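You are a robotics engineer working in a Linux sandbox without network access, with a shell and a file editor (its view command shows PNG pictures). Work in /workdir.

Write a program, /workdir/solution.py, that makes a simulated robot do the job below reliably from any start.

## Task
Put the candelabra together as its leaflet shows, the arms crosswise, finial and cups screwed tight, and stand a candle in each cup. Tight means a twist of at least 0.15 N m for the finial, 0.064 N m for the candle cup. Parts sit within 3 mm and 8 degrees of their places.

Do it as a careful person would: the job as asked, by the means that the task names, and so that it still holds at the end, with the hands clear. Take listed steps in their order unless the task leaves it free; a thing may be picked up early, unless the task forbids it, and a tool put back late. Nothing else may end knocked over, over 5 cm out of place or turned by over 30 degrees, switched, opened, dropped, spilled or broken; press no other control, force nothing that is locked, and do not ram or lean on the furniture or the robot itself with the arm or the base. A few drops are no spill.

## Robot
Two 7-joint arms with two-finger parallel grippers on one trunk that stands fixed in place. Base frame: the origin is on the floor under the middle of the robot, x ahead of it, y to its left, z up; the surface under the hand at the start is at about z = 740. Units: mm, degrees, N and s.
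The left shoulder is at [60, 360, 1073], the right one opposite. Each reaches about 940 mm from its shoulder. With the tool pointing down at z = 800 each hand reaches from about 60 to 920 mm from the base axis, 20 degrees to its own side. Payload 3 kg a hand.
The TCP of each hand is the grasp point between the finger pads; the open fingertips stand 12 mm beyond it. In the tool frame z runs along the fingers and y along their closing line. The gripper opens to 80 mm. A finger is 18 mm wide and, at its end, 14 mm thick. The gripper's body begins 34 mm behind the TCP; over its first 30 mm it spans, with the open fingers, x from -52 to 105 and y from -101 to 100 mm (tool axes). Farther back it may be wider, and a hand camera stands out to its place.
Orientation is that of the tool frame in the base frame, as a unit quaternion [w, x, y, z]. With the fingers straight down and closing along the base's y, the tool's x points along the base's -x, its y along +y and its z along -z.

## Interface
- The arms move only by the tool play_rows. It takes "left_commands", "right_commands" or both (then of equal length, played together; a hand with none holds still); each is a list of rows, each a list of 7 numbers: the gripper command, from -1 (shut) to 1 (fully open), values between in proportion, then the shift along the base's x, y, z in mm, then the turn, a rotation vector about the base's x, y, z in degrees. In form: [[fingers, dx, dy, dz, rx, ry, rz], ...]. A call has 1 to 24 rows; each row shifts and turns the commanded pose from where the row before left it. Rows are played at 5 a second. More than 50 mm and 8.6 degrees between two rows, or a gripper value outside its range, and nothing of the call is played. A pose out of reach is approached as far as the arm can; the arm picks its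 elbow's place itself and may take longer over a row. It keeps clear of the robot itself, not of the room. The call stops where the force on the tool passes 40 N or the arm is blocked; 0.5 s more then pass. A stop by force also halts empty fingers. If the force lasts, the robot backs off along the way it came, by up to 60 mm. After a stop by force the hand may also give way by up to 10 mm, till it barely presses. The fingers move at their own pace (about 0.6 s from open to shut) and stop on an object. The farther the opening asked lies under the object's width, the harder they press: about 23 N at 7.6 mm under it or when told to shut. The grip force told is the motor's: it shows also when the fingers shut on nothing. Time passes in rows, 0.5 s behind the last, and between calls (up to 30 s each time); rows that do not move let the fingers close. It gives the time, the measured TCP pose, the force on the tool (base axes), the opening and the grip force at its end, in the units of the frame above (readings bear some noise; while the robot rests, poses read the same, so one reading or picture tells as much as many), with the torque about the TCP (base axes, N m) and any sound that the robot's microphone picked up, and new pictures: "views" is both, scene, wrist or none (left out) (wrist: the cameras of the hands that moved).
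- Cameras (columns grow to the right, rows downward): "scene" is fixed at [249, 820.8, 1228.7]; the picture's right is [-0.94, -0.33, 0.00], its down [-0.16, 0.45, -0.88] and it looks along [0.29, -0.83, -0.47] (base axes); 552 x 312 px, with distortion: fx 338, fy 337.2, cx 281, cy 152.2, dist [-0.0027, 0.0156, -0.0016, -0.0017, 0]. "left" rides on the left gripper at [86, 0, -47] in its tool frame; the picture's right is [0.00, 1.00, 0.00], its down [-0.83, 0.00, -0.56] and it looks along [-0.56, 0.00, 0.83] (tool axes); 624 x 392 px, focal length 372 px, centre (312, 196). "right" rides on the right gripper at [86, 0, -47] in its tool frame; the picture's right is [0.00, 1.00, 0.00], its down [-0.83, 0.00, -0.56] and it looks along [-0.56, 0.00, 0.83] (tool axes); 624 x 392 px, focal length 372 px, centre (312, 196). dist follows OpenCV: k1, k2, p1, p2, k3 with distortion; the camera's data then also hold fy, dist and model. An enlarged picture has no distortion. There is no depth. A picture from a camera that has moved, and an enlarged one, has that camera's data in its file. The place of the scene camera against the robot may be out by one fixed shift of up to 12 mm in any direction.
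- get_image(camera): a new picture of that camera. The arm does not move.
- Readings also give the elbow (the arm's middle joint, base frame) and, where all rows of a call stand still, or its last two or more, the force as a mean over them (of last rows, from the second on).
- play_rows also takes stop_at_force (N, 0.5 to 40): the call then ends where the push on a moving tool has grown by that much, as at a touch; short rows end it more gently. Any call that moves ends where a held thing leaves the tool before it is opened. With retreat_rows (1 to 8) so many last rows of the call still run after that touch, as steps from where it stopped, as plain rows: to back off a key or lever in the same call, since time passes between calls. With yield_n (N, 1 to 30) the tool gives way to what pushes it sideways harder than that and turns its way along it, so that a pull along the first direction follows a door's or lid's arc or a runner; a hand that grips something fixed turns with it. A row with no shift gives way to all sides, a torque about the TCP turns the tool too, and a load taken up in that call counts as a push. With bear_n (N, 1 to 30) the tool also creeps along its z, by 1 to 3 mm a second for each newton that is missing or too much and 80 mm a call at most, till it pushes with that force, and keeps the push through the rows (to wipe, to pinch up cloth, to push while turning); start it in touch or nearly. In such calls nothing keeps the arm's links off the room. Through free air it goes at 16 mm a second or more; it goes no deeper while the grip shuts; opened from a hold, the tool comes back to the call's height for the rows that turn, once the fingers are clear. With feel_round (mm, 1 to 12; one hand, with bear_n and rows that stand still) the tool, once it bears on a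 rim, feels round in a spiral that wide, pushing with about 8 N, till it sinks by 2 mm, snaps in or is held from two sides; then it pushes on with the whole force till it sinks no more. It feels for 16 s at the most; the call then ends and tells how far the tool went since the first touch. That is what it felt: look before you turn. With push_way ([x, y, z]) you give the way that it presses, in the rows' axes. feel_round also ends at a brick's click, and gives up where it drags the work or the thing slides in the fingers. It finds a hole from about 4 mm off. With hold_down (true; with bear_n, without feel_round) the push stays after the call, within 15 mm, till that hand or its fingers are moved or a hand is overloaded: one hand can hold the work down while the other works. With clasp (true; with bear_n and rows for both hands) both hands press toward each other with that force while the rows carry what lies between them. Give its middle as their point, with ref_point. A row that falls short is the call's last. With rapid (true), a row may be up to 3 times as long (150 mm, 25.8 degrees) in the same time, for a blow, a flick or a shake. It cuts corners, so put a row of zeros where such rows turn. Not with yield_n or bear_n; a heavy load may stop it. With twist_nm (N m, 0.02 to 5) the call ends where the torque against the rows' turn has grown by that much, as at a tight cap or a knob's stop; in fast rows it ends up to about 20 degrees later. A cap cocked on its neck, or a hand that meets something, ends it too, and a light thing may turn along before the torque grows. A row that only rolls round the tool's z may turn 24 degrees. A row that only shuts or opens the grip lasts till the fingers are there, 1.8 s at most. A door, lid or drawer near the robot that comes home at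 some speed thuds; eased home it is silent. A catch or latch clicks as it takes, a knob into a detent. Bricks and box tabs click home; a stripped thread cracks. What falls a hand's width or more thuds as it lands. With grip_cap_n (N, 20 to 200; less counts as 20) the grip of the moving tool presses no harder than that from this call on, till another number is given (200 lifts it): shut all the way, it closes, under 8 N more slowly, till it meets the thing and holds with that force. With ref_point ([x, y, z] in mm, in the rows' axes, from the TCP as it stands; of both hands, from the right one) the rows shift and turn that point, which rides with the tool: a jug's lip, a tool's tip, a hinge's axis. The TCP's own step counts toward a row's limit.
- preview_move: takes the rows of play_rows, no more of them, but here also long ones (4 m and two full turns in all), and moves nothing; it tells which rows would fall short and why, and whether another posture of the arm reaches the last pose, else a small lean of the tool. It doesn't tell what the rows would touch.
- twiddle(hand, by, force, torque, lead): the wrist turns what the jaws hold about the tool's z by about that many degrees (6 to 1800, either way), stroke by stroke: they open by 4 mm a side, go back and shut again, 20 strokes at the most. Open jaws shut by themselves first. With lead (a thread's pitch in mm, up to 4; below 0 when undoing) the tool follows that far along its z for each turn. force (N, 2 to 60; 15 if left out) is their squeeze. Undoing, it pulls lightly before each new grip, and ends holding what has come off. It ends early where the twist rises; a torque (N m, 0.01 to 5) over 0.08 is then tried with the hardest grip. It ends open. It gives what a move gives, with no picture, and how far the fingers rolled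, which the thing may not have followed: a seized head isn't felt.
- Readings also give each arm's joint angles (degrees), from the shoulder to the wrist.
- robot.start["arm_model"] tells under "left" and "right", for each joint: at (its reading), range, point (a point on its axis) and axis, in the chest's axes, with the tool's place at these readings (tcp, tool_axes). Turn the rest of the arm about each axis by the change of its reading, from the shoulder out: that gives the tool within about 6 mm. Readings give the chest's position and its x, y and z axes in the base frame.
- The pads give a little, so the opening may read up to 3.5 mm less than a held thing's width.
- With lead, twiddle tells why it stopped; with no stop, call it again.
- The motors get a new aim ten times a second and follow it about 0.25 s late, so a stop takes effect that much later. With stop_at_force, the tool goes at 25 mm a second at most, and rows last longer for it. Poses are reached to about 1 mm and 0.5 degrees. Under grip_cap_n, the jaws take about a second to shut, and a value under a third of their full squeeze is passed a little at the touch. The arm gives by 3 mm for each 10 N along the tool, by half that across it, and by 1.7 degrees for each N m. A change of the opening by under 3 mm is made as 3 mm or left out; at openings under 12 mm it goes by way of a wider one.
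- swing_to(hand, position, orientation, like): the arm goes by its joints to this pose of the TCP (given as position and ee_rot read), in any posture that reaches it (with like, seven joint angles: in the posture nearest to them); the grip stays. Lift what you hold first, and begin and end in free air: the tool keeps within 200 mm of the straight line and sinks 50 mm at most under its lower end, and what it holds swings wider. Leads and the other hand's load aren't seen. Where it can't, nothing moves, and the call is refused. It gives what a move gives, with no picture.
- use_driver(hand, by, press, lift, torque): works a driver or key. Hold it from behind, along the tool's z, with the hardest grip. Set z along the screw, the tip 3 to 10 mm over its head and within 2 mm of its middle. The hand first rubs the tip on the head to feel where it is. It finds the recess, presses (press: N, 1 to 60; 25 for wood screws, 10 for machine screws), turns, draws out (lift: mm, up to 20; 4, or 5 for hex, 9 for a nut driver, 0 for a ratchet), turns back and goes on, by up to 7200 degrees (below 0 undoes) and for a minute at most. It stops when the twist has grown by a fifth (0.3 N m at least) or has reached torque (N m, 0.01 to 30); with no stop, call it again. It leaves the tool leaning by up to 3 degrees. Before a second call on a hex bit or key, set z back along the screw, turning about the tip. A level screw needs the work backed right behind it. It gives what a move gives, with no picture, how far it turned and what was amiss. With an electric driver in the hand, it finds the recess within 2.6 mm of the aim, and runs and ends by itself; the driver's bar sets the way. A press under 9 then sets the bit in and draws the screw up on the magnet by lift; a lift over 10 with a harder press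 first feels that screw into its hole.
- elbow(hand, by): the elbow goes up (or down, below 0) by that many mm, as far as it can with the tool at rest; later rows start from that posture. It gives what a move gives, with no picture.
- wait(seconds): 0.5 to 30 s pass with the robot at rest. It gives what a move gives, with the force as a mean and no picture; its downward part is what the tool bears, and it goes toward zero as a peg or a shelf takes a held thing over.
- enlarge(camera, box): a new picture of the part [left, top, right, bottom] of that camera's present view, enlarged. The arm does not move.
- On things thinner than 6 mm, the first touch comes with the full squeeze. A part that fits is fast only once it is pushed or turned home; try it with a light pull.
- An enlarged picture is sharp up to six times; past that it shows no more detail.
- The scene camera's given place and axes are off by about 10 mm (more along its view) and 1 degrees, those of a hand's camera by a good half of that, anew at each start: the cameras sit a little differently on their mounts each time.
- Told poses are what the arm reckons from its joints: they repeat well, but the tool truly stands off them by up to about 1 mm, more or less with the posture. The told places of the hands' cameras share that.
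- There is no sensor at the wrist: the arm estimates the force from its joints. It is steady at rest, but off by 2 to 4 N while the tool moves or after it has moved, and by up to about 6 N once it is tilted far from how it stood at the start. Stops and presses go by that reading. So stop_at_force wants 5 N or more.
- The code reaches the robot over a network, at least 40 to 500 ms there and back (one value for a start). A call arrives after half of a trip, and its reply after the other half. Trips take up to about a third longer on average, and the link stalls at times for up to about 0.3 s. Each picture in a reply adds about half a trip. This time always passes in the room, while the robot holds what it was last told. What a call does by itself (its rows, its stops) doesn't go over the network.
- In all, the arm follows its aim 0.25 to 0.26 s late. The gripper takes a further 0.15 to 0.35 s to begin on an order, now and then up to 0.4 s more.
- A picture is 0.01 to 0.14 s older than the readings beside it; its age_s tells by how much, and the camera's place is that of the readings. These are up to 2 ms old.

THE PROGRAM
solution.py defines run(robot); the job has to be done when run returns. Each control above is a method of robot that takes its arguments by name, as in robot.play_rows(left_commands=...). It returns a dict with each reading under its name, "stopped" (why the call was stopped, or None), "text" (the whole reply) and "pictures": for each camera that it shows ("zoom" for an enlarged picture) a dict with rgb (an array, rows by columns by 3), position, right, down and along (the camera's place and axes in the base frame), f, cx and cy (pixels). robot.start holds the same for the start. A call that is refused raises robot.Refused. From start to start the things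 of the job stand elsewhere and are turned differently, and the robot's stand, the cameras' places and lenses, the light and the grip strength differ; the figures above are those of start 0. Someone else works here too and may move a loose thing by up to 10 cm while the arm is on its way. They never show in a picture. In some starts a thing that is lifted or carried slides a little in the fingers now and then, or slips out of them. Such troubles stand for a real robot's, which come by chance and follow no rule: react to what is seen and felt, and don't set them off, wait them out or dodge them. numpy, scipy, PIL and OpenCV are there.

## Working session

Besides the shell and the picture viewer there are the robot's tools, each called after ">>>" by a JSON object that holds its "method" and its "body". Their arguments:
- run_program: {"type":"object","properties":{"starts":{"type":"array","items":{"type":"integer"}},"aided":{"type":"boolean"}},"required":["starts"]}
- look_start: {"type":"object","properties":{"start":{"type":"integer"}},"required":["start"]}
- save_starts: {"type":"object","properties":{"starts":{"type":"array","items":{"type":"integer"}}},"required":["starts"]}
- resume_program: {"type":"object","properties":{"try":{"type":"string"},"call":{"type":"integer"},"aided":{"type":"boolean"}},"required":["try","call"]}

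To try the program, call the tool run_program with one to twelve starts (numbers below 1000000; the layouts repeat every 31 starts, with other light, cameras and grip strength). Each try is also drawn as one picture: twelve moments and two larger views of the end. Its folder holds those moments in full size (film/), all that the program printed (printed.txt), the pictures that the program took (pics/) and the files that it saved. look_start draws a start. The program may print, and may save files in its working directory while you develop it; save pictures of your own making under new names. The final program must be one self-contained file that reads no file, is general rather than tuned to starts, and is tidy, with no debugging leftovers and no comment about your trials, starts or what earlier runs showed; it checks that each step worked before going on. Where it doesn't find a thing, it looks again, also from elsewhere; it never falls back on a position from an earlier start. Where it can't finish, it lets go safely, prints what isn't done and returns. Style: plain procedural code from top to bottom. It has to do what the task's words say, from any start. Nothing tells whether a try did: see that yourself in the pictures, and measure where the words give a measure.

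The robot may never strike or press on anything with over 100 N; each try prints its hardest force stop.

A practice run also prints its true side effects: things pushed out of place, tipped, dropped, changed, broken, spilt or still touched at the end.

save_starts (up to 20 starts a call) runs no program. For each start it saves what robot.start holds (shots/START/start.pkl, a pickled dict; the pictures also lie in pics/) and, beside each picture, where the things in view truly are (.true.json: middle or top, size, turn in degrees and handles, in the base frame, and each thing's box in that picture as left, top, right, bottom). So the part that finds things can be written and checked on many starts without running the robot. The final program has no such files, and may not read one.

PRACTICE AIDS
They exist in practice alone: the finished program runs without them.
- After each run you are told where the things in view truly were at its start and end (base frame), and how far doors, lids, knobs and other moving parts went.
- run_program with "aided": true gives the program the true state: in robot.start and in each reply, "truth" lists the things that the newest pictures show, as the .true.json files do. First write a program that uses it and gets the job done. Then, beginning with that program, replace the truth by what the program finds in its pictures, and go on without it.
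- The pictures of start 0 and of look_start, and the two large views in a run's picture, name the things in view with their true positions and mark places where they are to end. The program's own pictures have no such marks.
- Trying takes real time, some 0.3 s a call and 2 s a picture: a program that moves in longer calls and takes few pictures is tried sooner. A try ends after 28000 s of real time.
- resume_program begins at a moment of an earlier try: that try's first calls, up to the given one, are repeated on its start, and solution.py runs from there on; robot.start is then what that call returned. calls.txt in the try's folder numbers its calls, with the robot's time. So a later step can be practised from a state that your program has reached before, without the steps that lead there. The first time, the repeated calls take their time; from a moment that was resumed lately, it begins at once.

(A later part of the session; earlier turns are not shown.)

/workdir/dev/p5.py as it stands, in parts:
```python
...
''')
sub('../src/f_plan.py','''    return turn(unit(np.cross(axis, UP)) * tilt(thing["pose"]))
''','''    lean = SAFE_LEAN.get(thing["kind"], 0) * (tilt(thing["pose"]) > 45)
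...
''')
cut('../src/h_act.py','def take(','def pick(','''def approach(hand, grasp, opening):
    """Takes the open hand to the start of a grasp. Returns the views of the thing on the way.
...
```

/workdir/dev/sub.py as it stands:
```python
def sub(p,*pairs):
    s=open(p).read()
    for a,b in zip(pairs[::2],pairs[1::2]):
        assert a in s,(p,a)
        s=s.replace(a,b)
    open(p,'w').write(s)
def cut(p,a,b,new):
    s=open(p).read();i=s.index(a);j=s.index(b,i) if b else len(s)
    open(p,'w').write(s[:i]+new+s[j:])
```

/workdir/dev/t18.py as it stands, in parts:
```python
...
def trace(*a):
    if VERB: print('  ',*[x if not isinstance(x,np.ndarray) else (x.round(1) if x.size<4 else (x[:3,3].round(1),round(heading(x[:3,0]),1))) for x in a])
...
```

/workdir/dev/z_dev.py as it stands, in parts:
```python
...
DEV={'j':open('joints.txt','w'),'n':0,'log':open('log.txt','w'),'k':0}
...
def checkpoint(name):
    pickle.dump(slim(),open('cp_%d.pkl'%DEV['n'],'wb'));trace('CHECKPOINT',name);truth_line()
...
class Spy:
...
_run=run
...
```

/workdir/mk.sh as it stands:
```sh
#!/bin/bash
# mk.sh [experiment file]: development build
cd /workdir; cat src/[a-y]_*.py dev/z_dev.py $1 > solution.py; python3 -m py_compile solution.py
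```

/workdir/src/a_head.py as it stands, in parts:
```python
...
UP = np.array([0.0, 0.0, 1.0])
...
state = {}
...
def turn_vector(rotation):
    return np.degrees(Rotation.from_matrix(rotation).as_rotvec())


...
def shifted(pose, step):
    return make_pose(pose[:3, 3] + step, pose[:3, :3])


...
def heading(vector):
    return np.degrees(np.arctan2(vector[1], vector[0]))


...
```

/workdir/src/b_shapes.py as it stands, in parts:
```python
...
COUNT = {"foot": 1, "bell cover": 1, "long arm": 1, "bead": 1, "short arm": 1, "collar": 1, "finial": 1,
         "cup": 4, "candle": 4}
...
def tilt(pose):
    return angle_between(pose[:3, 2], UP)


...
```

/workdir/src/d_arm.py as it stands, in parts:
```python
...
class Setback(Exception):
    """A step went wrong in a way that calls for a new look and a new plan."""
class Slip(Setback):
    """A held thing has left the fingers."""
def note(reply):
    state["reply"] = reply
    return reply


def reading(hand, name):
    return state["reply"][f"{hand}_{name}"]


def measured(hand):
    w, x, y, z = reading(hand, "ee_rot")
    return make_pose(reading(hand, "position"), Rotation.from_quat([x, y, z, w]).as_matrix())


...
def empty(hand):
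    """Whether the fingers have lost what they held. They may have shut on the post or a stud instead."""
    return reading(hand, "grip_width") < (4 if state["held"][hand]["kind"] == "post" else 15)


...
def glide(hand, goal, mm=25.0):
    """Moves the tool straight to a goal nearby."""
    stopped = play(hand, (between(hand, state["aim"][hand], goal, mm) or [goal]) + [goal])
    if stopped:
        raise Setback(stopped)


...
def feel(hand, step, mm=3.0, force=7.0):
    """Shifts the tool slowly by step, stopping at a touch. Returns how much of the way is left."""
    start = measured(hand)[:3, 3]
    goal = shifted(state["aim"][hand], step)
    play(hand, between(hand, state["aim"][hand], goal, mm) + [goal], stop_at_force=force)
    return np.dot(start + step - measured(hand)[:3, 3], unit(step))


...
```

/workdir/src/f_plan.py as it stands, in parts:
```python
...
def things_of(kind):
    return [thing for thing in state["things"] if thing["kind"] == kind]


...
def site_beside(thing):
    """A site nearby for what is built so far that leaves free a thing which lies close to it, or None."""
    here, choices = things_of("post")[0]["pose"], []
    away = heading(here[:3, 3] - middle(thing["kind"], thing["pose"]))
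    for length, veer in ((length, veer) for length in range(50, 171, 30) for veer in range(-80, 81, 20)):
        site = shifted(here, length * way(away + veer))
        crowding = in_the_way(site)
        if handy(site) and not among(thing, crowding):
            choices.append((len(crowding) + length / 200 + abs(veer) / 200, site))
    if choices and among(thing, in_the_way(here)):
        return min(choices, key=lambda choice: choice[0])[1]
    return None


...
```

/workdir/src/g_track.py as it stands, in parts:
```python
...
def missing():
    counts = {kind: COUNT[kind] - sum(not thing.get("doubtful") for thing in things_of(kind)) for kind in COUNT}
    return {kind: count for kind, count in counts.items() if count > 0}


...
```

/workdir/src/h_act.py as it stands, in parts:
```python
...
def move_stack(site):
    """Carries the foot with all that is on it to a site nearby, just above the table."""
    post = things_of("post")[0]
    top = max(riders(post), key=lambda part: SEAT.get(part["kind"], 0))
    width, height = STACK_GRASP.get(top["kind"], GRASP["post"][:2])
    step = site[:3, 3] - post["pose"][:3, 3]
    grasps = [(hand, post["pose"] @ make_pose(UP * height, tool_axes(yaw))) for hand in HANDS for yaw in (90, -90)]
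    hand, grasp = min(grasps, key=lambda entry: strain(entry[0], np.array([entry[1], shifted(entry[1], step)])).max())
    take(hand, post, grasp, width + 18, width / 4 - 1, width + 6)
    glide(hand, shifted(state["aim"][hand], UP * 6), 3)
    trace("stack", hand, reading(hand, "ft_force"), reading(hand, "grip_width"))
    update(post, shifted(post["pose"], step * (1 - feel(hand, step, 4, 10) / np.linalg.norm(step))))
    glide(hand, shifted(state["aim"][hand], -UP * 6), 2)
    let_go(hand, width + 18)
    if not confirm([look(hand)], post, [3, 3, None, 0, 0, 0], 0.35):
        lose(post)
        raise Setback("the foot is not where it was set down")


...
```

```bash
cd /workdir && for s in 163 160; do echo "=== $s"; grep -E 'BEFORE|AFTER|stack|PRINT|  truth.* foot|width post' runs/050_start$s/log.txt | cut -c1-170; done
```

```text
=== 163
#109 t180 width post right 9.90 19.90 [96.5, 0.0, 0.2]
#141 t228 PRINT setback: the foot is not where it was
#164 t270 width post right 9.90 19.90 [87.0, -0.1, -0.2]
#221 t356   truth a foot[580, -90] y0 t0 z740.0
#239 t386    truth a foot[580, -90, 813] y0
#291 t478 BEFORE bell cover <581.3,-90.2,740.0 y0.0 t0.0> to <529.4,-120.2,740.0 y0.0 t0.0>
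#293 t479   truth a foot[580, -90] y0 t0 z740.0  cover[580, -91] y-51 t0 z760.0
#306 t502 width post left 9.90 19.90 [-90.2, -0.1, -0.2]
#307 t503 stack left [0.7, 1.1, -9.9] 9.90
#313 t513 AFTER <528.7,-120.3,740.0 y-0.0 t0.0>
#313 t513   truth a foot[528, -120] y0 t0 z740.0  cover[528, -121] y-51 t0 z760.0
#313 t513   truth a foot[528, -120] y0 t0 z740.0  cover[528, -121] y-51 t0 z760.0
#334 t544    truth a foot[528, -120, 813] y0 ng arm[528, -185, 932] y-180
#362 t590 PRINT setback: the collar slipped out of the fingers
#373 t608   truth a foot[528, -120] y0 t0 z740.0  cover[528, -121] y-51 t0 z760.0 ng arm[528, -120] y178 t0 z796.0
#406 t661    truth a foot[528, -120, 813] y0 ng arm[528, -120, 808] y178
#476 t784 BEFORE bead <528.7,-120.2,740.0 y-3.0 t0.0> to <558.7,-68.2,740.0 y-3.0 t0.0>
#478 t786   truth a foot[528, -120] y0 t0 z740.0  cover[528, -121] y-51 t0 z760.0 ng arm[528, -120] y178 t0 z796.0 k bead[528, -121] y159 t0 z810.0
#486 t798 width post left 9.90 20.10 [-92.7, -0.2, -0.1]
#487 t800 stack left [1.4, 0.8, -11.6] 9.90
#493 t809 AFTER <559.2,-67.8,740.0 y-2.7 t0.0>
#493 t809   truth a foot[559, -67] y-3 t0 z740.0  cover[558, -68] y-54 t0 z760.0 ng arm[559, -67] y177 t0 z796.0 k bead[559, -68] y158 t0 z810.0
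#493 t809   truth a foot[559, -67] y-3 t0 z740.0  cover[558, -68] y-54 t0 z760.0 ng arm[559, -67] y177 t0 z796.0 k bead[559, -68] y158 t0 z810.0
#511 t835    truth a foot[559, -67, 813] y-3 ng arm[559, -67, 808] y177 rt arm[493, -64, 932] y87
#511 t835 PRINT setback: the foot is not where it was
#544 t888    truth a foot[559, -67, 813] y-3 ng arm[559, -67, 808] y177 rt arm[624, -72, 931] y86
#556 t907 BEFORE short arm <560.0,-67.0,740.0 y-3.8 t0.0> to <482.1,-112.0,740.0 y-3.8 t0.0>
#558 t908   truth a foot[559, -67] y-3 t0 z740.0  cover[558, -68] y-54 t0 z760.0 ng arm[559, -67] y177 t0 z796.0 k bead[559, -68] y158 t0 z810.0 rt arm[559, -67] y86 t0 z
#566 t920 width post left 5.40 19.80 [-93.6, 0.1, 0.2]
#567 t921 stack left [-0.5, 1.3, -13.3] 5.40
#573 t932 AFTER <482.7,-113.9,740.0 y-3.7 t0.0>
#573 t932   truth a foot[481, -114] y-3 t0 z740.0  cover[481, -114] y-53 t0 z760.0 ng arm[482, -114] y177 t0 z796.0 k bead[482, -114] y158 t0 z810.0 rt arm[482, -114] y87
#573 t932   truth a foot[481, -114] y-3 t0 z740.0  cover[481, -114] y-53 t0 z760.0 ng arm[482, -114] y177 t0 z796.0 k bead[482, -114] y158 t0 z810.0 rt arm[482, -114] y87
#589 t956    truth a foot[481, -114, 813] y-3 ng arm[482, -114, 808] y177 rt arm[482, -114, 857] y87
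#598 t970 BEFORE collar <482.9,-113.8,740.0 y-3.7 t0.0> to <560.9,-68.8,740.0 y-3.7 t0.0>
#600 t972   truth a foot[482, -114] y-3 t0 z740.0  cover[481, -114] y-53 t0 z760.0 ng arm[482, -114] y177 t0 z796.0 k bead[482, -114] y158 t0 z810.0 rt arm[482, -114] y87
#608 t984 width post left 5.40 20.20 [-93.6, -0.2, -0.0]
#609 t985 stack left [0.2, 1.0, -13.4] 5.40
#615 t996 AFTER <562.3,-67.8,740.0 y-3.8 t0.0>
#615 t996   truth a foot[561, -68] y-2 t0 z740.0  cover[561, -68] y-53 t0 z760.0 ng arm[561, -68] y177 t0 z796.0 k bead[561, -68] y159 t0 z810.0 rt arm[561, -68] y87 t0 z
#615 t996   truth a foot[561, -68] y-2 t0 z740.0  cover[561, -68] y-53 t0 z760.0 ng arm[561, -68] y177 t0 z796.0 k bead[561, -68] y159 t0 z810.0 rt arm[561, -68] y87 t0 z
#659 t1066    truth a foot[561, -68, 813] y-2 ng arm[561, -68, 808] y177 rt arm[561, -68, 857] y87
#666 t1078   truth a foot[561, -68] y-2 t0 z740.0  cover[561, -68] y-53 t0 z760.0 ng arm[561, -68] y177 t0 z796.0 k bead[561, -68] y159 t0 z810.0 rt arm[561, -68] y87 t0 
#704 t1241 BEFORE finial <562.0,-67.1,740.0 y-4.0 t0.0> to <614.0,-37.1,740.0 y-4.0 t0.0>
#706 t1243   truth a foot[561, -68] y-2 t0 z740.0  cover[561, -68] y-53 t0 z760.0 ng arm[561, -68] y177 t0 z796.0 k bead[561, -68] y158 t0 z810.0 rt arm[561, -68] y87 t0 
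#716 t1257 width post left 26.10 19.80 [-93.9, -0.2, -0.0]
#717 t1259 stack left [0.8, 0.9, -13.2] 26.10
#723 t1268 AFTER <615.1,-38.1,740.0 y-4.0 t0.0>
#723 t1268   truth a foot[614, -38] y-3 t0 z740.0  cover[614, -39] y-54 t0 z760.0 ng arm[614, -38] y177 t0 z796.0 k bead[614, -39] y158 t0 z810.0 rt arm[614, -38] y86 t0 
#723 t1268   truth a foot[614, -38] y-3 t0 z740.0  cover[614, -39] y-54 t0 z760.0 ng arm[614, -38] y177 t0 z796.0 k bead[614, -39] y158 t0 z810.0 rt arm[614, -38] y86 t0 
#740 t1295    truth a foot[614, -38, 812] y-3 ng arm[614, -38, 808] y177 rt arm[614, -38, 857] y86
#745 t1305   truth a foot[614, -38] y-3 t0 z740.0  cover[614, -39] y-54 t0 z760.0 ng arm[614, -38] y177 t0 z796.0 k bead[614, -39] y158 t0 z810.0 rt arm[614, -38] y86 t0 
#774 t1439   truth a foot[616, -37] y-3 t0 z740.0  cover[616, -37] y-54 t0 z760.0 ng arm[616, -37] y176 t0 z796.0 k bead[616, -37] y157 t0 z810.0 rt arm[616, -37] y86 t0 
#797 t1476    truth a foot[616, -37, 812] y-3 ng arm[616, -37, 808] y176 rt arm[616, -37, 857] y86
#804 t1489   truth a foot[616, -37] y-4 t0 z740.0  cover[616, -37] y-54 t0 z760.0 ng arm[616, -37] y176 t0 z796.0 k bead[616, -37] y157 t0 z810.0 rt arm[616, -37] y85 t0 
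#832 t1618 BEFORE cup <616.3,-37.6,740.0 y-5.9 t0.0> to <616.3,52.4,740.0 y-5.9 t0.0>
#834 t1620   truth a foot[615, -38] y-4 t0 z740.0  cover[615, -38] y-55 t0 z760.0 ng arm[616, -38] y175 t0 z796.0 k bead[616, -38] y156 t0 z810.0 rt arm[616, -38] y85 t0 
#848 t1644 width post left 26.10 20.50 [-96.2, -0.1, 0.1]
#849 t1645 stack left [0.9, 1.4, -15.0] 26.10
#855 t1656 AFTER <617.2,51.5,740.0 y-6.3 t0.0>
#855 t1656   truth a foot[616, 52] y-5 t0 z740.0  cover[616, 51] y-56 t0 z760.0 ng arm[616, 52] y174 t0 z796.0 k bead[616, 51] y156 t0 z810.0 rt arm[616, 52] y84 t0 z846.
#855 t1656   truth a foot[616, 52] y-5 t0 z740.0  cover[616, 51] y-56 t0 z760.0 ng arm[616, 52] y174 t0 z796.0 k bead[616, 51] y156 t0 z810.0 rt arm[616, 52] y84 t0 z846.
#870 t1679    truth a foot[616, 52, 812] y-5 ng arm[616, 52, 808] y174 rt arm[616, 52, 857] y84
#877 t1692   truth a foot[616, 52] y-5 t0 z740.0  cover[616, 51] y-56 t0 z760.0 ng arm[616, 52] y175 t0 z796.0 k bead[616, 51] y156 t0 z810.0 rt arm[616, 52] y84 t0 z846.
#905 t1820   truth a foot[616, 52] y-5 t0 z740.0  cover[616, 52] y-56 t0 z760.0 ng arm[616, 52] y175 t0 z796.0 k bead[616, 52] y156 t0 z810.0 rt arm[616, 52] y84 t0 z846.
#926 t1854    truth a foot[616, 52, 812] y-5 ng arm[616, 52, 808] y175 rt arm[616, 52, 857] y84
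#933 t1867   truth a foot[616, 52] y-5 t0 z740.0  cover[615, 52] y-56 t0 z760.0 ng arm[616, 52] y174 t0 z796.0 k bead[616, 52] y156 t0 z810.0 rt arm[616, 52] y84 t0 z846.
#962 t1996 BEFORE cup <616.1,51.3,740.0 y-6.7 t0.0> to <564.1,81.3,740.0 y-6.7 t0.0>
#964 t1998   truth a foot[616, 52] y-5 t0 z740.0  cover[616, 51] y-56 t0 z760.0 ng arm[616, 52] y174 t0 z796.0 k bead[616, 51] y156 t0 z810.0 rt arm[616, 52] y84 t0 z846.
#979 t2023 width post left 26.10 20.20 [-96.3, -0.1, -0.1]
#980 t2024 stack left [1.5, 0.2, -15.7] 26.10
#986 t2034 AFTER <565.7,80.6,740.0 y-6.4 t0.0>
#986 t2034   truth a foot[564, 81] y-5 t0 z740.0  cover[564, 81] y-56 t0 z760.0 ng arm[565, 81] y174 t0 z796.0 k bead[565, 80] y155 t0 z810.0 rt arm[565, 81] y84 t0 z846.
#986 t2034   truth a foot[564, 81] y-5 t0 z740.0  cover[564, 81] y-56 t0 z760.0 ng arm[565, 81] y174 t0 z796.0 k bead[565, 80] y155 t0 z810.0 rt arm[565, 81] y84 t0 z846.
#1008 t2067    truth a foot[564, 81, 812] y-5 ng arm[565, 81, 808] y174 rt arm[565, 81, 857] y84
#1039 t2118    truth a foot[564, 81, 812] y-5 ng arm[565, 81, 808] y174 rt arm[565, 81, 857] y84
#1070 t2169    truth a foot[564, 81, 812] y-5 ng arm[565, 81, 808] y174 rt arm[565, 81, 857] y84
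#1082 t2189 BEFORE candle <564.8,80.4,740.0 y-6.8 t0.0> to <519.8,2.4,740.0 y-6.8 t0.0>
#1084 t2191   truth a foot[564, 81] y-5 t0 z740.0  cover[564, 81] y-56 t0 z760.0 ng arm[565, 81] y174 t0 z796.0 k bead[565, 80] y155 t0 z810.0 rt arm[565, 81] y84 t0 z846
#1102 t2220 width post left 26.10 19.90 [-97.1, -0.1, -0.1]
#1103 t2221 stack left [0.9, -0.2, -15.2] 26.10
#1109 t2232 AFTER <518.4,2.0,740.0 y-7.0 t0.0>
#1109 t2232   truth a foot[518, 2] y-6 t0 z740.0  cover[518, 1] y-57 t0 z760.0 ng arm[519, 2] y173 t0 z796.0 k bead[519, 1] y154 t0 z810.0 rt arm[519, 2] y83 t0 z846.0 co
#1135 t2274    truth a foot[518, 2, 812] y-6 ng arm[519, 2, 808] y173 rt arm[519, 2, 857] y83
#1147 t2294   truth a foot[518, 2] y-6 t0 z740.0  cover[518, 1] y-57 t0 z760.0 ng arm[519, 2] y173 t0 z796.0 k bead[519, 1] y154 t0 z810.0 rt arm[519, 2] y83 t0 z846.0 co
#1147 t2294 PRINT the candelabra is complete
=== 160
#74 t140 width post right 10.00 27.10 [54.8, -0.0, 0.0]
#133 t244   truth a foot[551, 60] y0 t0 z740.0
#157 t288    truth a foot[551, 60, 813] y0
#180 t329 BEFORE bell cover <550.7,60.7,740.0 y0.0 t0.0> to <498.7,30.7,740.0 y0.0 t0.0>
#182 t331   truth a foot[551, 60] y0 t0 z740.0  cover[551, 61] y154 t0 z760.0
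#190 t345 width post left 10.00 27.40 [-89.4, -0.2, -0.1]
#191 t347 stack left [0.5, -2.1, -8.9] 10.00
#197 t358 AFTER <498.8,31.6,740.0 y1.1 t0.0>
#197 t358   truth a foot[498, 30] y1 t0 z740.0  cover[499, 31] y155 t0 z760.0
#197 t358   truth a foot[498, 30] y1 t0 z740.0  cover[499, 31] y155 t0 z760.0
#216 t393    truth a foot[498, 30, 813] y1 ng arm[500, -34, 932] y-179
#228 t416 BEFORE long arm <498.9,30.8,740.0 y1.1 t0.0> to <447.0,60.8,740.0 y1.1 t0.0>
#230 t419   truth a foot[498, 30] y1 t0 z740.0  cover[499, 31] y155 t0 z760.0 ng arm[498, 31] y-179 t0 z796.0
#239 t436 width post left 10.00 26.70 [-89.0, -0.2, 0.2]
#240 t438 stack left [0.8, -2.1, -11.8] 10.00
#246 t449 AFTER <447.4,60.9,740.0 y0.7 t0.0>
#246 t449   truth a foot[447, 60] y0 t0 z740.0  cover[447, 61] y155 t0 z760.0 ng arm[447, 61] y-179 t0 z796.0
#246 t449   truth a foot[447, 60] y0 t0 z740.0  cover[447, 61] y155 t0 z760.0 ng arm[447, 61] y-179 t0 z796.0
#268 t491    truth a foot[447, 60, 813] y0 ng arm[447, 61, 808] y-179
#289 t529 BEFORE bead <447.1,60.5,740.0 y0.7 t0.0> to <525.0,15.5,740.0 y0.7 t0.0>
#291 t531   truth a foot[447, 60] y0 t0 z740.0  cover[447, 61] y155 t0 z760.0 ng arm[447, 61] y-179 t0 z796.0 k bead[447, 60] y-23 t0 z810.0
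#307 t562 width post left 10.00 27.00 [-89.0, -0.2, 0.0]
#308 t564 stack left [0.8, -1.0, -12.9] 10.00
#314 t576 AFTER <525.5,15.4,740.0 y0.9 t0.0>
#314 t576   truth a foot[525, 15] y1 t0 z740.0  cover[525, 16] y155 t0 z760.0 ng arm[525, 15] y-179 t0 z796.0 k bead[525, 14] y-23 t0 z810.0
#314 t576   truth a foot[525, 15] y1 t0 z740.0  cover[525, 16] y155 t0 z760.0 ng arm[525, 15] y-179 t0 z796.0 k bead[525, 14] y-23 t0 z810.0
#333 t610    truth a foot[525, 15, 813] y1 ng arm[525, 15, 808] y-179 rt arm[461, 13, 933] y91
#345 t633 BEFORE short arm <525.3,15.1,740.0 y0.9 t0.0> to <473.4,45.1,740.0 y0.9 t0.0>
#347 t636   truth a foot[525, 15] y1 t0 z740.0  cover[525, 16] y155 t0 z760.0 ng arm[525, 15] y-179 t0 z796.0 k bead[525, 14] y-23 t0 z810.0 rt arm[526, 15] y91 t0 z846.0
#355 t650 width post left 5.50 27.80 [-89.0, -0.1, 0.1]
#356 t652 stack left [1.1, -1.9, -12.7] 5.50
#362 t663 AFTER <472.9,45.1,740.0 y0.9 t0.0>
#362 t663   truth a foot[472, 45] y1 t0 z740.0  cover[472, 46] y155 t0 z760.0 ng arm[472, 45] y-179 t0 z796.0 k bead[473, 44] y-23 t0 z810.0 rt arm[473, 45] y91 t0 z846.0
#362 t663   truth a foot[472, 45] y1 t0 z740.0  cover[472, 46] y155 t0 z760.0 ng arm[472, 45] y-179 t0 z796.0 k bead[473, 44] y-23 t0 z810.0 rt arm[473, 45] y91 t0 z846.0
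#377 t691    truth a foot[472, 45, 813] y1 ng arm[472, 45, 808] y-179 rt arm[473, 45, 857] y91
#388 t711 BEFORE collar <472.8,45.3,740.0 y0.9 t0.0> to <420.8,75.3,740.0 y0.9 t0.0>
#390 t714   truth a foot[472, 45] y1 t0 z740.0  cover[472, 46] y155 t0 z760.0 ng arm[472, 45] y-179 t0 z796.0 k bead[473, 44] y-23 t0 z810.0 rt arm[473, 45] y91 t0 z846.0
#398 t728 width post left 5.50 26.60 [-89.1, -0.2, 0.0]
#399 t730 stack left [0.4, -1.7, -14.8] 5.50
#405 t741 AFTER <421.8,74.4,740.0 y0.9 t0.0>
#405 t741   truth a foot[421, 74] y1 t0 z740.0  cover[421, 75] y155 t0 z760.0 ng arm[421, 74] y-179 t0 z796.0 k bead[421, 74] y-23 t0 z810.0 rt arm[421, 74] y91 t0 z846.0
#405 t741   truth a foot[421, 74] y1 t0 z740.0  cover[421, 75] y155 t0 z760.0 ng arm[421, 74] y-179 t0 z796.0 k bead[421, 74] y-23 t0 z810.0 rt arm[421, 74] y91 t0 z846.0
#447 t820    truth a foot[421, 74, 813] y1 ng arm[421, 74, 808] y-179 rt arm[421, 74, 857] y91
#452 t831   truth a foot[421, 74] y1 t0 z740.0  cover[421, 75] y155 t0 z760.0 ng arm[421, 74] y-179 t0 z796.0 k bead[422, 74] y-23 t0 z810.0 rt arm[422, 74] y91 t0 z846.0
#484 t1048 BEFORE finial <421.9,74.7,740.0 y0.7 t0.0> to <473.8,44.7,740.0 y0.7 t0.0>
#486 t1050   truth a foot[421, 74] y1 t0 z740.0  cover[421, 75] y155 t0 z760.0 ng arm[422, 74] y-180 t0 z796.0 k bead[422, 74] y-23 t0 z810.0 rt arm[422, 74] y90 t0 z846.
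#496 t1068 width post left 26.00 26.60 [-89.5, 0.1, -0.1]
#497 t1070 stack left [-0.1, -2.0, -15.1] 26.00
#503 t1081 AFTER <474.8,43.9,740.0 y0.7 t0.0>
#503 t1081   truth a foot[474, 44] y0 t0 z740.0  cover[474, 45] y154 t0 z760.0 ng arm[474, 44] y180 t0 z796.0 k bead[474, 44] y-24 t0 z810.0 rt arm[474, 44] y90 t0 z846.0
#503 t1081   truth a foot[474, 44] y0 t0 z740.0  cover[474, 45] y154 t0 z760.0 ng arm[474, 44] y180 t0 z796.0 k bead[474, 44] y-24 t0 z810.0 rt arm[474, 44] y90 t0 z846.0
#527 t1126    truth a foot[474, 44, 812] y0 ng arm[474, 44, 808] y180 rt arm[474, 44, 857] y90
#532 t1138   truth a foot[474, 44] y0 t0 z740.0  cover[474, 45] y155 t0 z760.0 ng arm[474, 44] y180 t0 z796.0 k bead[474, 44] y-24 t0 z810.0 rt arm[474, 44] y90 t0 z846.0
#562 t1280   truth a foot[474, 44] y0 t0 z740.0  cover[474, 45] y154 t0 z760.0 ng arm[474, 45] y179 t0 z796.0 k bead[475, 44] y-24 t0 z810.0 rt arm[474, 44] y89 t0 z846.0
#586 t1324    truth a foot[474, 44, 812] y0 ng arm[474, 45, 808] y179 rt arm[474, 44, 857] y89
#591 t1337   truth a foot[474, 44] y0 t0 z740.0  cover[474, 45] y154 t0 z760.0 ng arm[474, 45] y180 t0 z796.0 k bead[474, 44] y-24 t0 z810.0 rt arm[474, 44] y90 t0 z846.0
#599 t1421 PRINT setback: turning the cup: the force on the tool changed by as much as was asked; the commanded pose is now the measured one
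#628 t1478   truth a foot[474, 44] y0 t0 z740.0  cover[474, 45] y154 t0 z760.0 ng arm[474, 44] y180 t0 z796.0 k bead[474, 44] y-24 t0 z810.0 rt arm[474, 44] y90 t0 z846.0
#652 t1578 BEFORE cup <474.2,44.8,740.0 y-0.4 t0.0> to <526.2,14.8,740.0 y-0.4 t0.0>
#654 t1580   truth a foot[474, 44] y0 t0 z740.0  cover[474, 45] y154 t0 z760.0 ng arm[474, 44] y180 t0 z796.0 k bead[474, 44] y-24 t0 z810.0 rt arm[474, 44] y90 t0 z846.0
#666 t1603 width post left 26.00 26.90 [-90.4, 0.3, 0.0]
#667 t1604 stack left [1.2, -2.2, -16.5] 26.00
#673 t1616 AFTER <527.0,14.7,740.0 y-0.3 t0.0>
#673 t1616   truth a foot[527, 14] y0 t0 z740.0  cover[527, 15] y154 t0 z760.0 ng arm[527, 15] y179 t0 z796.0 k bead[527, 14] y-24 t0 z810.0 rt arm[527, 14] y89 t0 z846.0
#673 t1616   truth a foot[527, 14] y0 t0 z740.0  cover[527, 15] y154 t0 z760.0 ng arm[527, 15] y179 t0 z796.0 k bead[527, 14] y-24 t0 z810.0 rt arm[527, 14] y89 t0 z846.0
#698 t1663    truth a foot[527, 14, 812] y0 ng arm[527, 15, 808] y179 rt arm[527, 14, 857] y89
#705 t1679   truth a foot[526, 14] y0 t0 z740.0  cover[526, 15] y154 t0 z760.0 ng arm[527, 15] y180 t0 z796.0 k bead[527, 14] y-24 t0 z810.0 rt arm[527, 14] y90 t0 z846.0
#737 t1824   truth a foot[526, 14] y-1 t0 z740.0  cover[526, 15] y154 t0 z760.0 ng arm[527, 15] y179 t0 z796.0 k bead[527, 14] y-25 t0 z810.0 rt arm[527, 14] y89 t0 z846.
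#757 t1862    truth a foot[526, 14, 812] y-1 ng arm[527, 15, 808] y179 rt arm[527, 14, 857] y89
#764 t1877   truth a foot[526, 14] y-1 t0 z740.0  cover[526, 15] y153 t0 z760.0 ng arm[526, 15] y178 t0 z796.0 k bead[527, 14] y-25 t0 z810.0 rt arm[527, 14] y88 t0 z846.
#791 t2015 BEFORE cup <526.1,14.6,740.0 y-1.3 t0.0> to <496.1,66.6,740.0 y-1.3 t0.0>
#793 t2018   truth a foot[526, 14] y-1 t0 z740.0  cover[526, 15] y153 t0 z760.0 ng arm[527, 14] y179 t0 z796.0 k bead[527, 14] y-25 t0 z810.0 rt arm[527, 14] y88 t0 z846.
#809 t2050 width post left 26.00 27.50 [-91.1, 0.0, -0.2]
#810 t2051 stack left [1.5, -1.3, -15.8] 26.00
#816 t2062 AFTER <495.8,68.1,740.0 y-1.0 t0.0>
#816 t2062   truth a foot[496, 67] y-2 t0 z740.0  cover[497, 68] y152 t0 z760.0 ng arm[497, 67] y178 t0 z796.0 k bead[497, 66] y-26 t0 z810.0 rt arm[497, 67] y88 t0 z846.
#816 t2062   truth a foot[496, 67] y-2 t0 z740.0  cover[497, 68] y152 t0 z760.0 ng arm[497, 67] y178 t0 z796.0 k bead[497, 66] y-26 t0 z810.0 rt arm[497, 67] y88 t0 z846.
#840 t2107    truth a foot[496, 67, 812] y-2 ng arm[497, 67, 808] y178 rt arm[497, 67, 857] y88
#871 t2167    truth a foot[496, 67, 812] y-2 ng arm[497, 67, 808] y178 rt arm[497, 67, 857] y88
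#903 t2230    truth a foot[496, 67, 812] y-2 ng arm[497, 67, 808] y178 rt arm[497, 67, 857] y88
#915 t2254 BEFORE candle <496.8,66.9,740.0 y-2.2 t0.0> to <541.8,-11.0,740.0 y-2.2 t0.0>
#917 t2256   truth a foot[496, 67] y-2 t0 z740.0  cover[497, 68] y152 t0 z760.0 ng arm[497, 67] y178 t0 z796.0 k bead[497, 66] y-26 t0 z810.0 rt arm[497, 67] y88 t0 z846.
#934 t2289 width post left 26.00 27.20 [-92.1, -0.1, -0.2]
#935 t2291 stack left [2.4, -1.0, -17.1] 26.00
#941 t2304 PRINT setback: the foot is not where it was set down
#972 t2373    truth a foot[533, 21, 812] y-7 ng arm[533, 22, 808] y173 rt arm[533, 21, 857] y83
#986 t2400   truth a foot[533, 21] y-7 t0 z740.0  cover[533, 22] y148 t0 z760.0 ng arm[533, 22] y173 t0 z796.0 k bead[533, 21] y-31 t0 z810.0 rt arm[533, 21] y83 t0 z846.
#986 t2400 PRINT the candelabra is complete
```

```bash
cd /workdir && awk '{n=substr($1,2)+0} n>=930&&n<=955' runs/050_start160/log.txt | cut -c1-330; grep -E '^9(3[3-9]|4[01]) ' runs/050_start160/joints.txt | cut -c1-200; echo; awk '{n=substr($1,2)+0} (n>=115&&n<=150)||(n>=505&&n<=522)' runs/050_start163/log.txt | cut -c1-250; echo;  awk '{n=substr($1,2)+0} n>=591&&n<=600' runs/050_start160/log.txt | cut -c1-250;  grep -E '^59[2-9] ' runs/050_start160/joints.txt | cut -c1-200
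```

```text
#930 t2280    fit post 0.93 [0.1, 0.2, 0.0] <496.8,67.1,740.0 y-2.1 t0.0>
#934 t2289 width post left 26.00 27.20 [-92.1, -0.1, -0.2]
#935 t2291 stack left [2.4, -1.0, -17.1] 26.00
#941 t2304    fit post 0.05 none None
#941 t2304 PRINT setback: the foot is not where it was set down
#949 t2320    fit post 0.80 [-8.8, 33.2, 0.0] <533.1,22.2,740.0 y-7.0 t0.0>
#949 t2320    found {}
#951 t2334 elbow -9.50 0.10 0.44
#953 t2337 elbow -9.10 -0.40 0.40
#955 t2340 elbow -8.80 -0.40 0.40
933 play_ l 2287 [496.6, 67.7, 905.0] [-92.1, -0.1, -0.2] e [177, 284, 1368] j [32, 11, 2, 132, 0, 37, -58] F [2.3, -0.8, -1.2] 0.09 w 45.0
934 play_ l 2289 [496.4, 67.6, 905.2] [-92.1, -0.1, -0.2] e [177, 284, 1368] j [32, 11, 2, 132, 0, 37, -58] F [1.2, -0.8, -0.9] 0.06 w 26.0
935 play_ l 2291 [496.5, 66.6, 905.6] [-92.3, -0.1, -0.2] e [177, 283, 1368] j [32, 11, 2, 132, 0, 38, -58] F [2.4, -1.0, -17.1] 0.04 w 26.0
936 play_ l 2296 [542.9, -10.8, 915.1] [-92.1, -0.1, -0.7] e [214, 243, 1336] j [37, 22, 1, 113, 0, 46, -55] F [-4.2, 3.4, 2.6] -0.02 w 26.0
937 play_ l 2298 [544.1, -11.5, 914.9] [-92.2, 0.1, -0.2] e [214, 243, 1336] j [37, 22, 1, 114, 0, 45, -55] F [-4.5, 4.8, 12.3] -0.03 w 26.2
938 play_ l 2301 [544.4, -11.0, 915.2] [-92.3, 0.2, -0.6] e [215, 244, 1336] j [36, 22, 1, 113, 0, 46, -55] F [0.6, -2.7, -1.0] -0.04 w 44.2
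939 play_ l 2303 [542.9, -10.8, 965.0] [-92.3, 0.0, -0.3] e [197, 257, 1351] j [36, 17, 1, 112, 0, 51, -55] F [-0.4, -3.0, -2.4] -0.02 w 44.2

#116 t189    reply ["stopped in row 11 (right hand): the force on the tool changed by as much as was asked; the commanded pose now lies on the row's line, as far along as the tool got"]
#116 t192 set down post -0.70
#121 t201 elbow -13.40 -0.40 0.45
#123 t204 elbow 13.80 -0.20 0.30
#125 t207 elbow 9.60 9.60 9.61
#127 t210 elbow 12.30 0.30 0.33
#135 t221 elbow 17.90 1.10 1.10
#139 t226 elbow 12.00 3.40 3.40
#141 t228    fit post 0.00 none None
#141 t228 PRINT setback: the foot is not where it was
#145 t238 elbow -13.80 -0.70 0.70
#149 t243 elbow 8.40 2.70 2.70
#511 t835    grip short arm [1.0, 1.0, 1.0, 0.13, 0.05] [-0.1, 0.0, -0.1] free 1.00 [-0.0, 0.1, 0.3] 0.36
#511 t835    truth a foot[559, -67, 813] y-3 ng arm[559, -67, 808] y177 rt arm[493, -64, 932] y87
#511 t835    fit long arm 0.56 none None
#511 t835    fit post 0.30 none None
#511 t835 PRINT setback: the foot is not where it was
#514 t841 elbow -9.40 -2.80 2.80
#520 t848    fit post 1.00 [1.0, -0.4, -0.0] <560.2,-68.2,740.0 y-3.8 t0.0>
#520 t848    found {}

#591 t1337 CHECKPOINT screw
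#591 t1337   truth a foot[474, 44] y0 t0 z740.0  cover[474, 45] y154 t0 z760.0 ng arm[474, 45] y180 t0 z796.0 k bead[474, 44] y-24 t0 z810.0 rt arm[474, 44] y90 t0 z846.0 collar[474, 44] y141 t0 z860.0 finial[474, 44] y-98 t0 z872.0 le cup[374, 45] y
#591 t1337 screw cup right 62.23 -57.77
#599 t1421    twiddle 470.00 the force on the tool changed by as much as was asked; the commanded pose is now the measured one [72.0, 0.6, -0.9]
#599 t1421 PRINT setback: turning the cup: the force on the tool changed by as much as was asked; the commanded pose is now the measured one
592 play_ r 1340 [374.2, 45.3, 848.6] [62.4, 0.1, -0.1] e [183, -243, 1352] j [36, 17, 15, 135, -9, 29, -4] F [-1.2, -0.4, 0.7] -0.01 w 55.8
593 twidd r 1348 [374.2, 44.6, 848.1] [-57.8, 0.3, 0.0] e [162, -226, 1353] j [53, 16, -1, 135, 0, 29, 110] F [-0.8, 0.1, 1.4] -0.09 w 64.0
594 play_ r 1353 [373.5, 44.7, 847.9] [62.1, -0.1, 0.1] e [189, -247, 1351] j [32, 17, 19, 135, -12, 29, -2] F [-0.5, 1.6, 1.9] -0.15 w 56.0
595 twidd r 1371 [374.0, 45.0, 847.9] [36.2, -0.2, 0.1] e [184, -243, 1352] j [36, 17, 16, 135, -9, 29, 22] F [-2.1, -1.3, 1.2] -0.19 w 63.5
596 play_ r 1373 [373.8, 44.9, 847.7] [62.2, 0.0, -0.2] e [190, -248, 1351] j [31, 18, 20, 135, -12, 29, -1] F [-1.2, 0.7, 1.4] -0.12 w 56.5
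597 twidd r 1392 [373.9, 44.8, 848.2] [36.5, 0.1, -0.3] e [184, -244, 1352] j [35, 17, 16, 135, -10, 29, 23] F [0.2, -0.3, 1.3] -0.18 w 63.5
598 play_ r 1394 [373.9, 44.7, 846.9] [62.2, 0.1, -0.3] e [191, -249, 1351] j [31, 18, 20, 135, -13, 29, 0] F [-0.5, -0.7, 0.3] -0.03 w 56.5
599 twidd r 1421 [374.6, 44.2, 866.8] [72.0, 0.6, -0.9] e [181, -258, 1359] j [28, 15, 23, 135, -13, 30, -11] F [-1.0, -1.7, 2.2] -0.46 w 80.0
```

```bash
cd /workdir && grep -c BEFORE runs/050_start16[03]/log.txt; python3 - <<'E'
import sys;sys.path.insert(0,'dev')
from sub import *
sub('src/h_act.py',
'''    glide(hand, shifted(state["aim"][hand], UP * 6), 3)
    trace("stack", hand, reading(hand, "ft_force"), reading(hand, "grip_width"))
''','''    glide(hand, shifted(state["aim"][hand], UP * 16), 3)
    trace("stack", hand, reading(hand, "ft_force"), reading(hand, "grip_width"), measured(hand))
''',
'''    glide(hand, shifted(state["aim"][hand], -UP * 6), 2)
''','''    feel(hand, -UP * 16, 1.5, 12)
    trace("stack down", hand, reading(hand, "ft_force"), reading(hand, "grip_width"), measured(hand))
''')
sub('src/f_plan.py',
'''            choices.append((len(crowding) + length / 200 + abs(veer) / 200, site))
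''','''            choices.append((len(crowding) + (length + abs(veer)) / 200 + max(490 - site[0, 3], 0) / 30, site))
''')
E
cat > dev/e24.py <<'E'
# lets go of parts while they are carried near the assembly
_play,_mount,_recover=play,mount,recover
X={'seen':set(),'armed':False}
def mount(kind,base,offset):
    key=(kind,id(base),offset[0,3]);rng=X.setdefault('rng',np.random.default_rng(int(abs(state['robot'].start['left_position'][0]*100))+SEED))
    if key not in X['seen']:
        X['seen'].add(key);X['armed']=rng.uniform()<CHANCE.get(kind,1.0);X['fuse']=int(rng.integers(0,11));X['kind']=kind
    r=_mount(kind,base,offset);X['armed']=False
    return r
def play(hand,poses,**o):
    t=state['held'].get(hand)
    if X['armed'] and t and t['kind']==X['kind'] and not t['fixed'] and not o and tilt(state['aim'][hand]@t['grip'])<10:
        c=things_of('post')[0]['pose'][:2,3]
        for k,p in enumerate(poses):
            if np.linalg.norm(p[:2,3]-c)<RANGE+70*(t['kind'] in('cup','candle')) and p[2,3]>830:
                X['fuse']-=1
                if X['fuse']<0:
                    X['armed']=False;k=max(k-1,0)
                    part=(poses+poses[-1:]*3)[:k+3];op=(reading(hand,'grip_width')+12)/40-1
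                    if len(part)>20: _play(hand,part[:-12]);k-=len(part)-12;part=part[-12:]
                    rows=[[float(v) for v in(-1 if i<k else op,*(b[:3,3]-a[:3,3]),*turn_vector(b[:3,:3]@a[:3,:3].T))] for i,(a,b) in enumerate(zip([state['aim'][hand]]+part,part))]
                    note(state['robot'].play_rows(**{hand+'_commands':rows}));state['aim'][hand]=measured(hand)
                    note(state['robot'].play_rows(**{hand+'_commands':[[-1,0,0,0,0,0,0]]}))
                    trace('DROP',t['kind'],measured(hand)[:3,3]-[*c,740],reading(hand,'grip_width'));X['dropped']=t['kind']
                    if not empty(hand): raise Setback('test: caught again')
                    raise Slip(f"the {t['kind']} slipped out of the fingers (test)")
    return _play(hand,poses,**o)
def recover():
    try: _recover()
    finally:
        k=X.pop('dropped',None)
        if k:
            c=things_of('post')[0]['pose'][:2,3];S={}
            for L in DEV.get('seen',[]):
                for t in L:
                    if k.split()[0] in t['name'] and ('cup' in t['name'])==(k=='cup') and 'abra' not in t['name'] and (COUNT[k]==1 or (t['tilt']>3 or 741<t['foot_top_z'][0]<800)):
                        S[tuple(np.round(t['centre'],-1))]='r%.0f a%.0f z%.0f tilt%d'%(np.hypot(*(t['centre'][:2]-c)),heading(t['centre'][:2]-c),t['foot_top_z'][0]-740,t['tilt'])
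            trace('LANDED',k,list(S.values()),'missing',missing());checkpoint('landed')
SEED=0;RANGE=120;CHANCE={'cup':.4,'candle':.4,'long arm':.5,'short arm':.5,'bell cover':.6,'bead':.7}
def experiment(robot):
    DEV['cap']=5000;_run(Spy(robot))
E
./mk.sh dev/e24.py
```

```text
runs/050_start160/log.txt:9
runs/050_start163/log.txt:8
```

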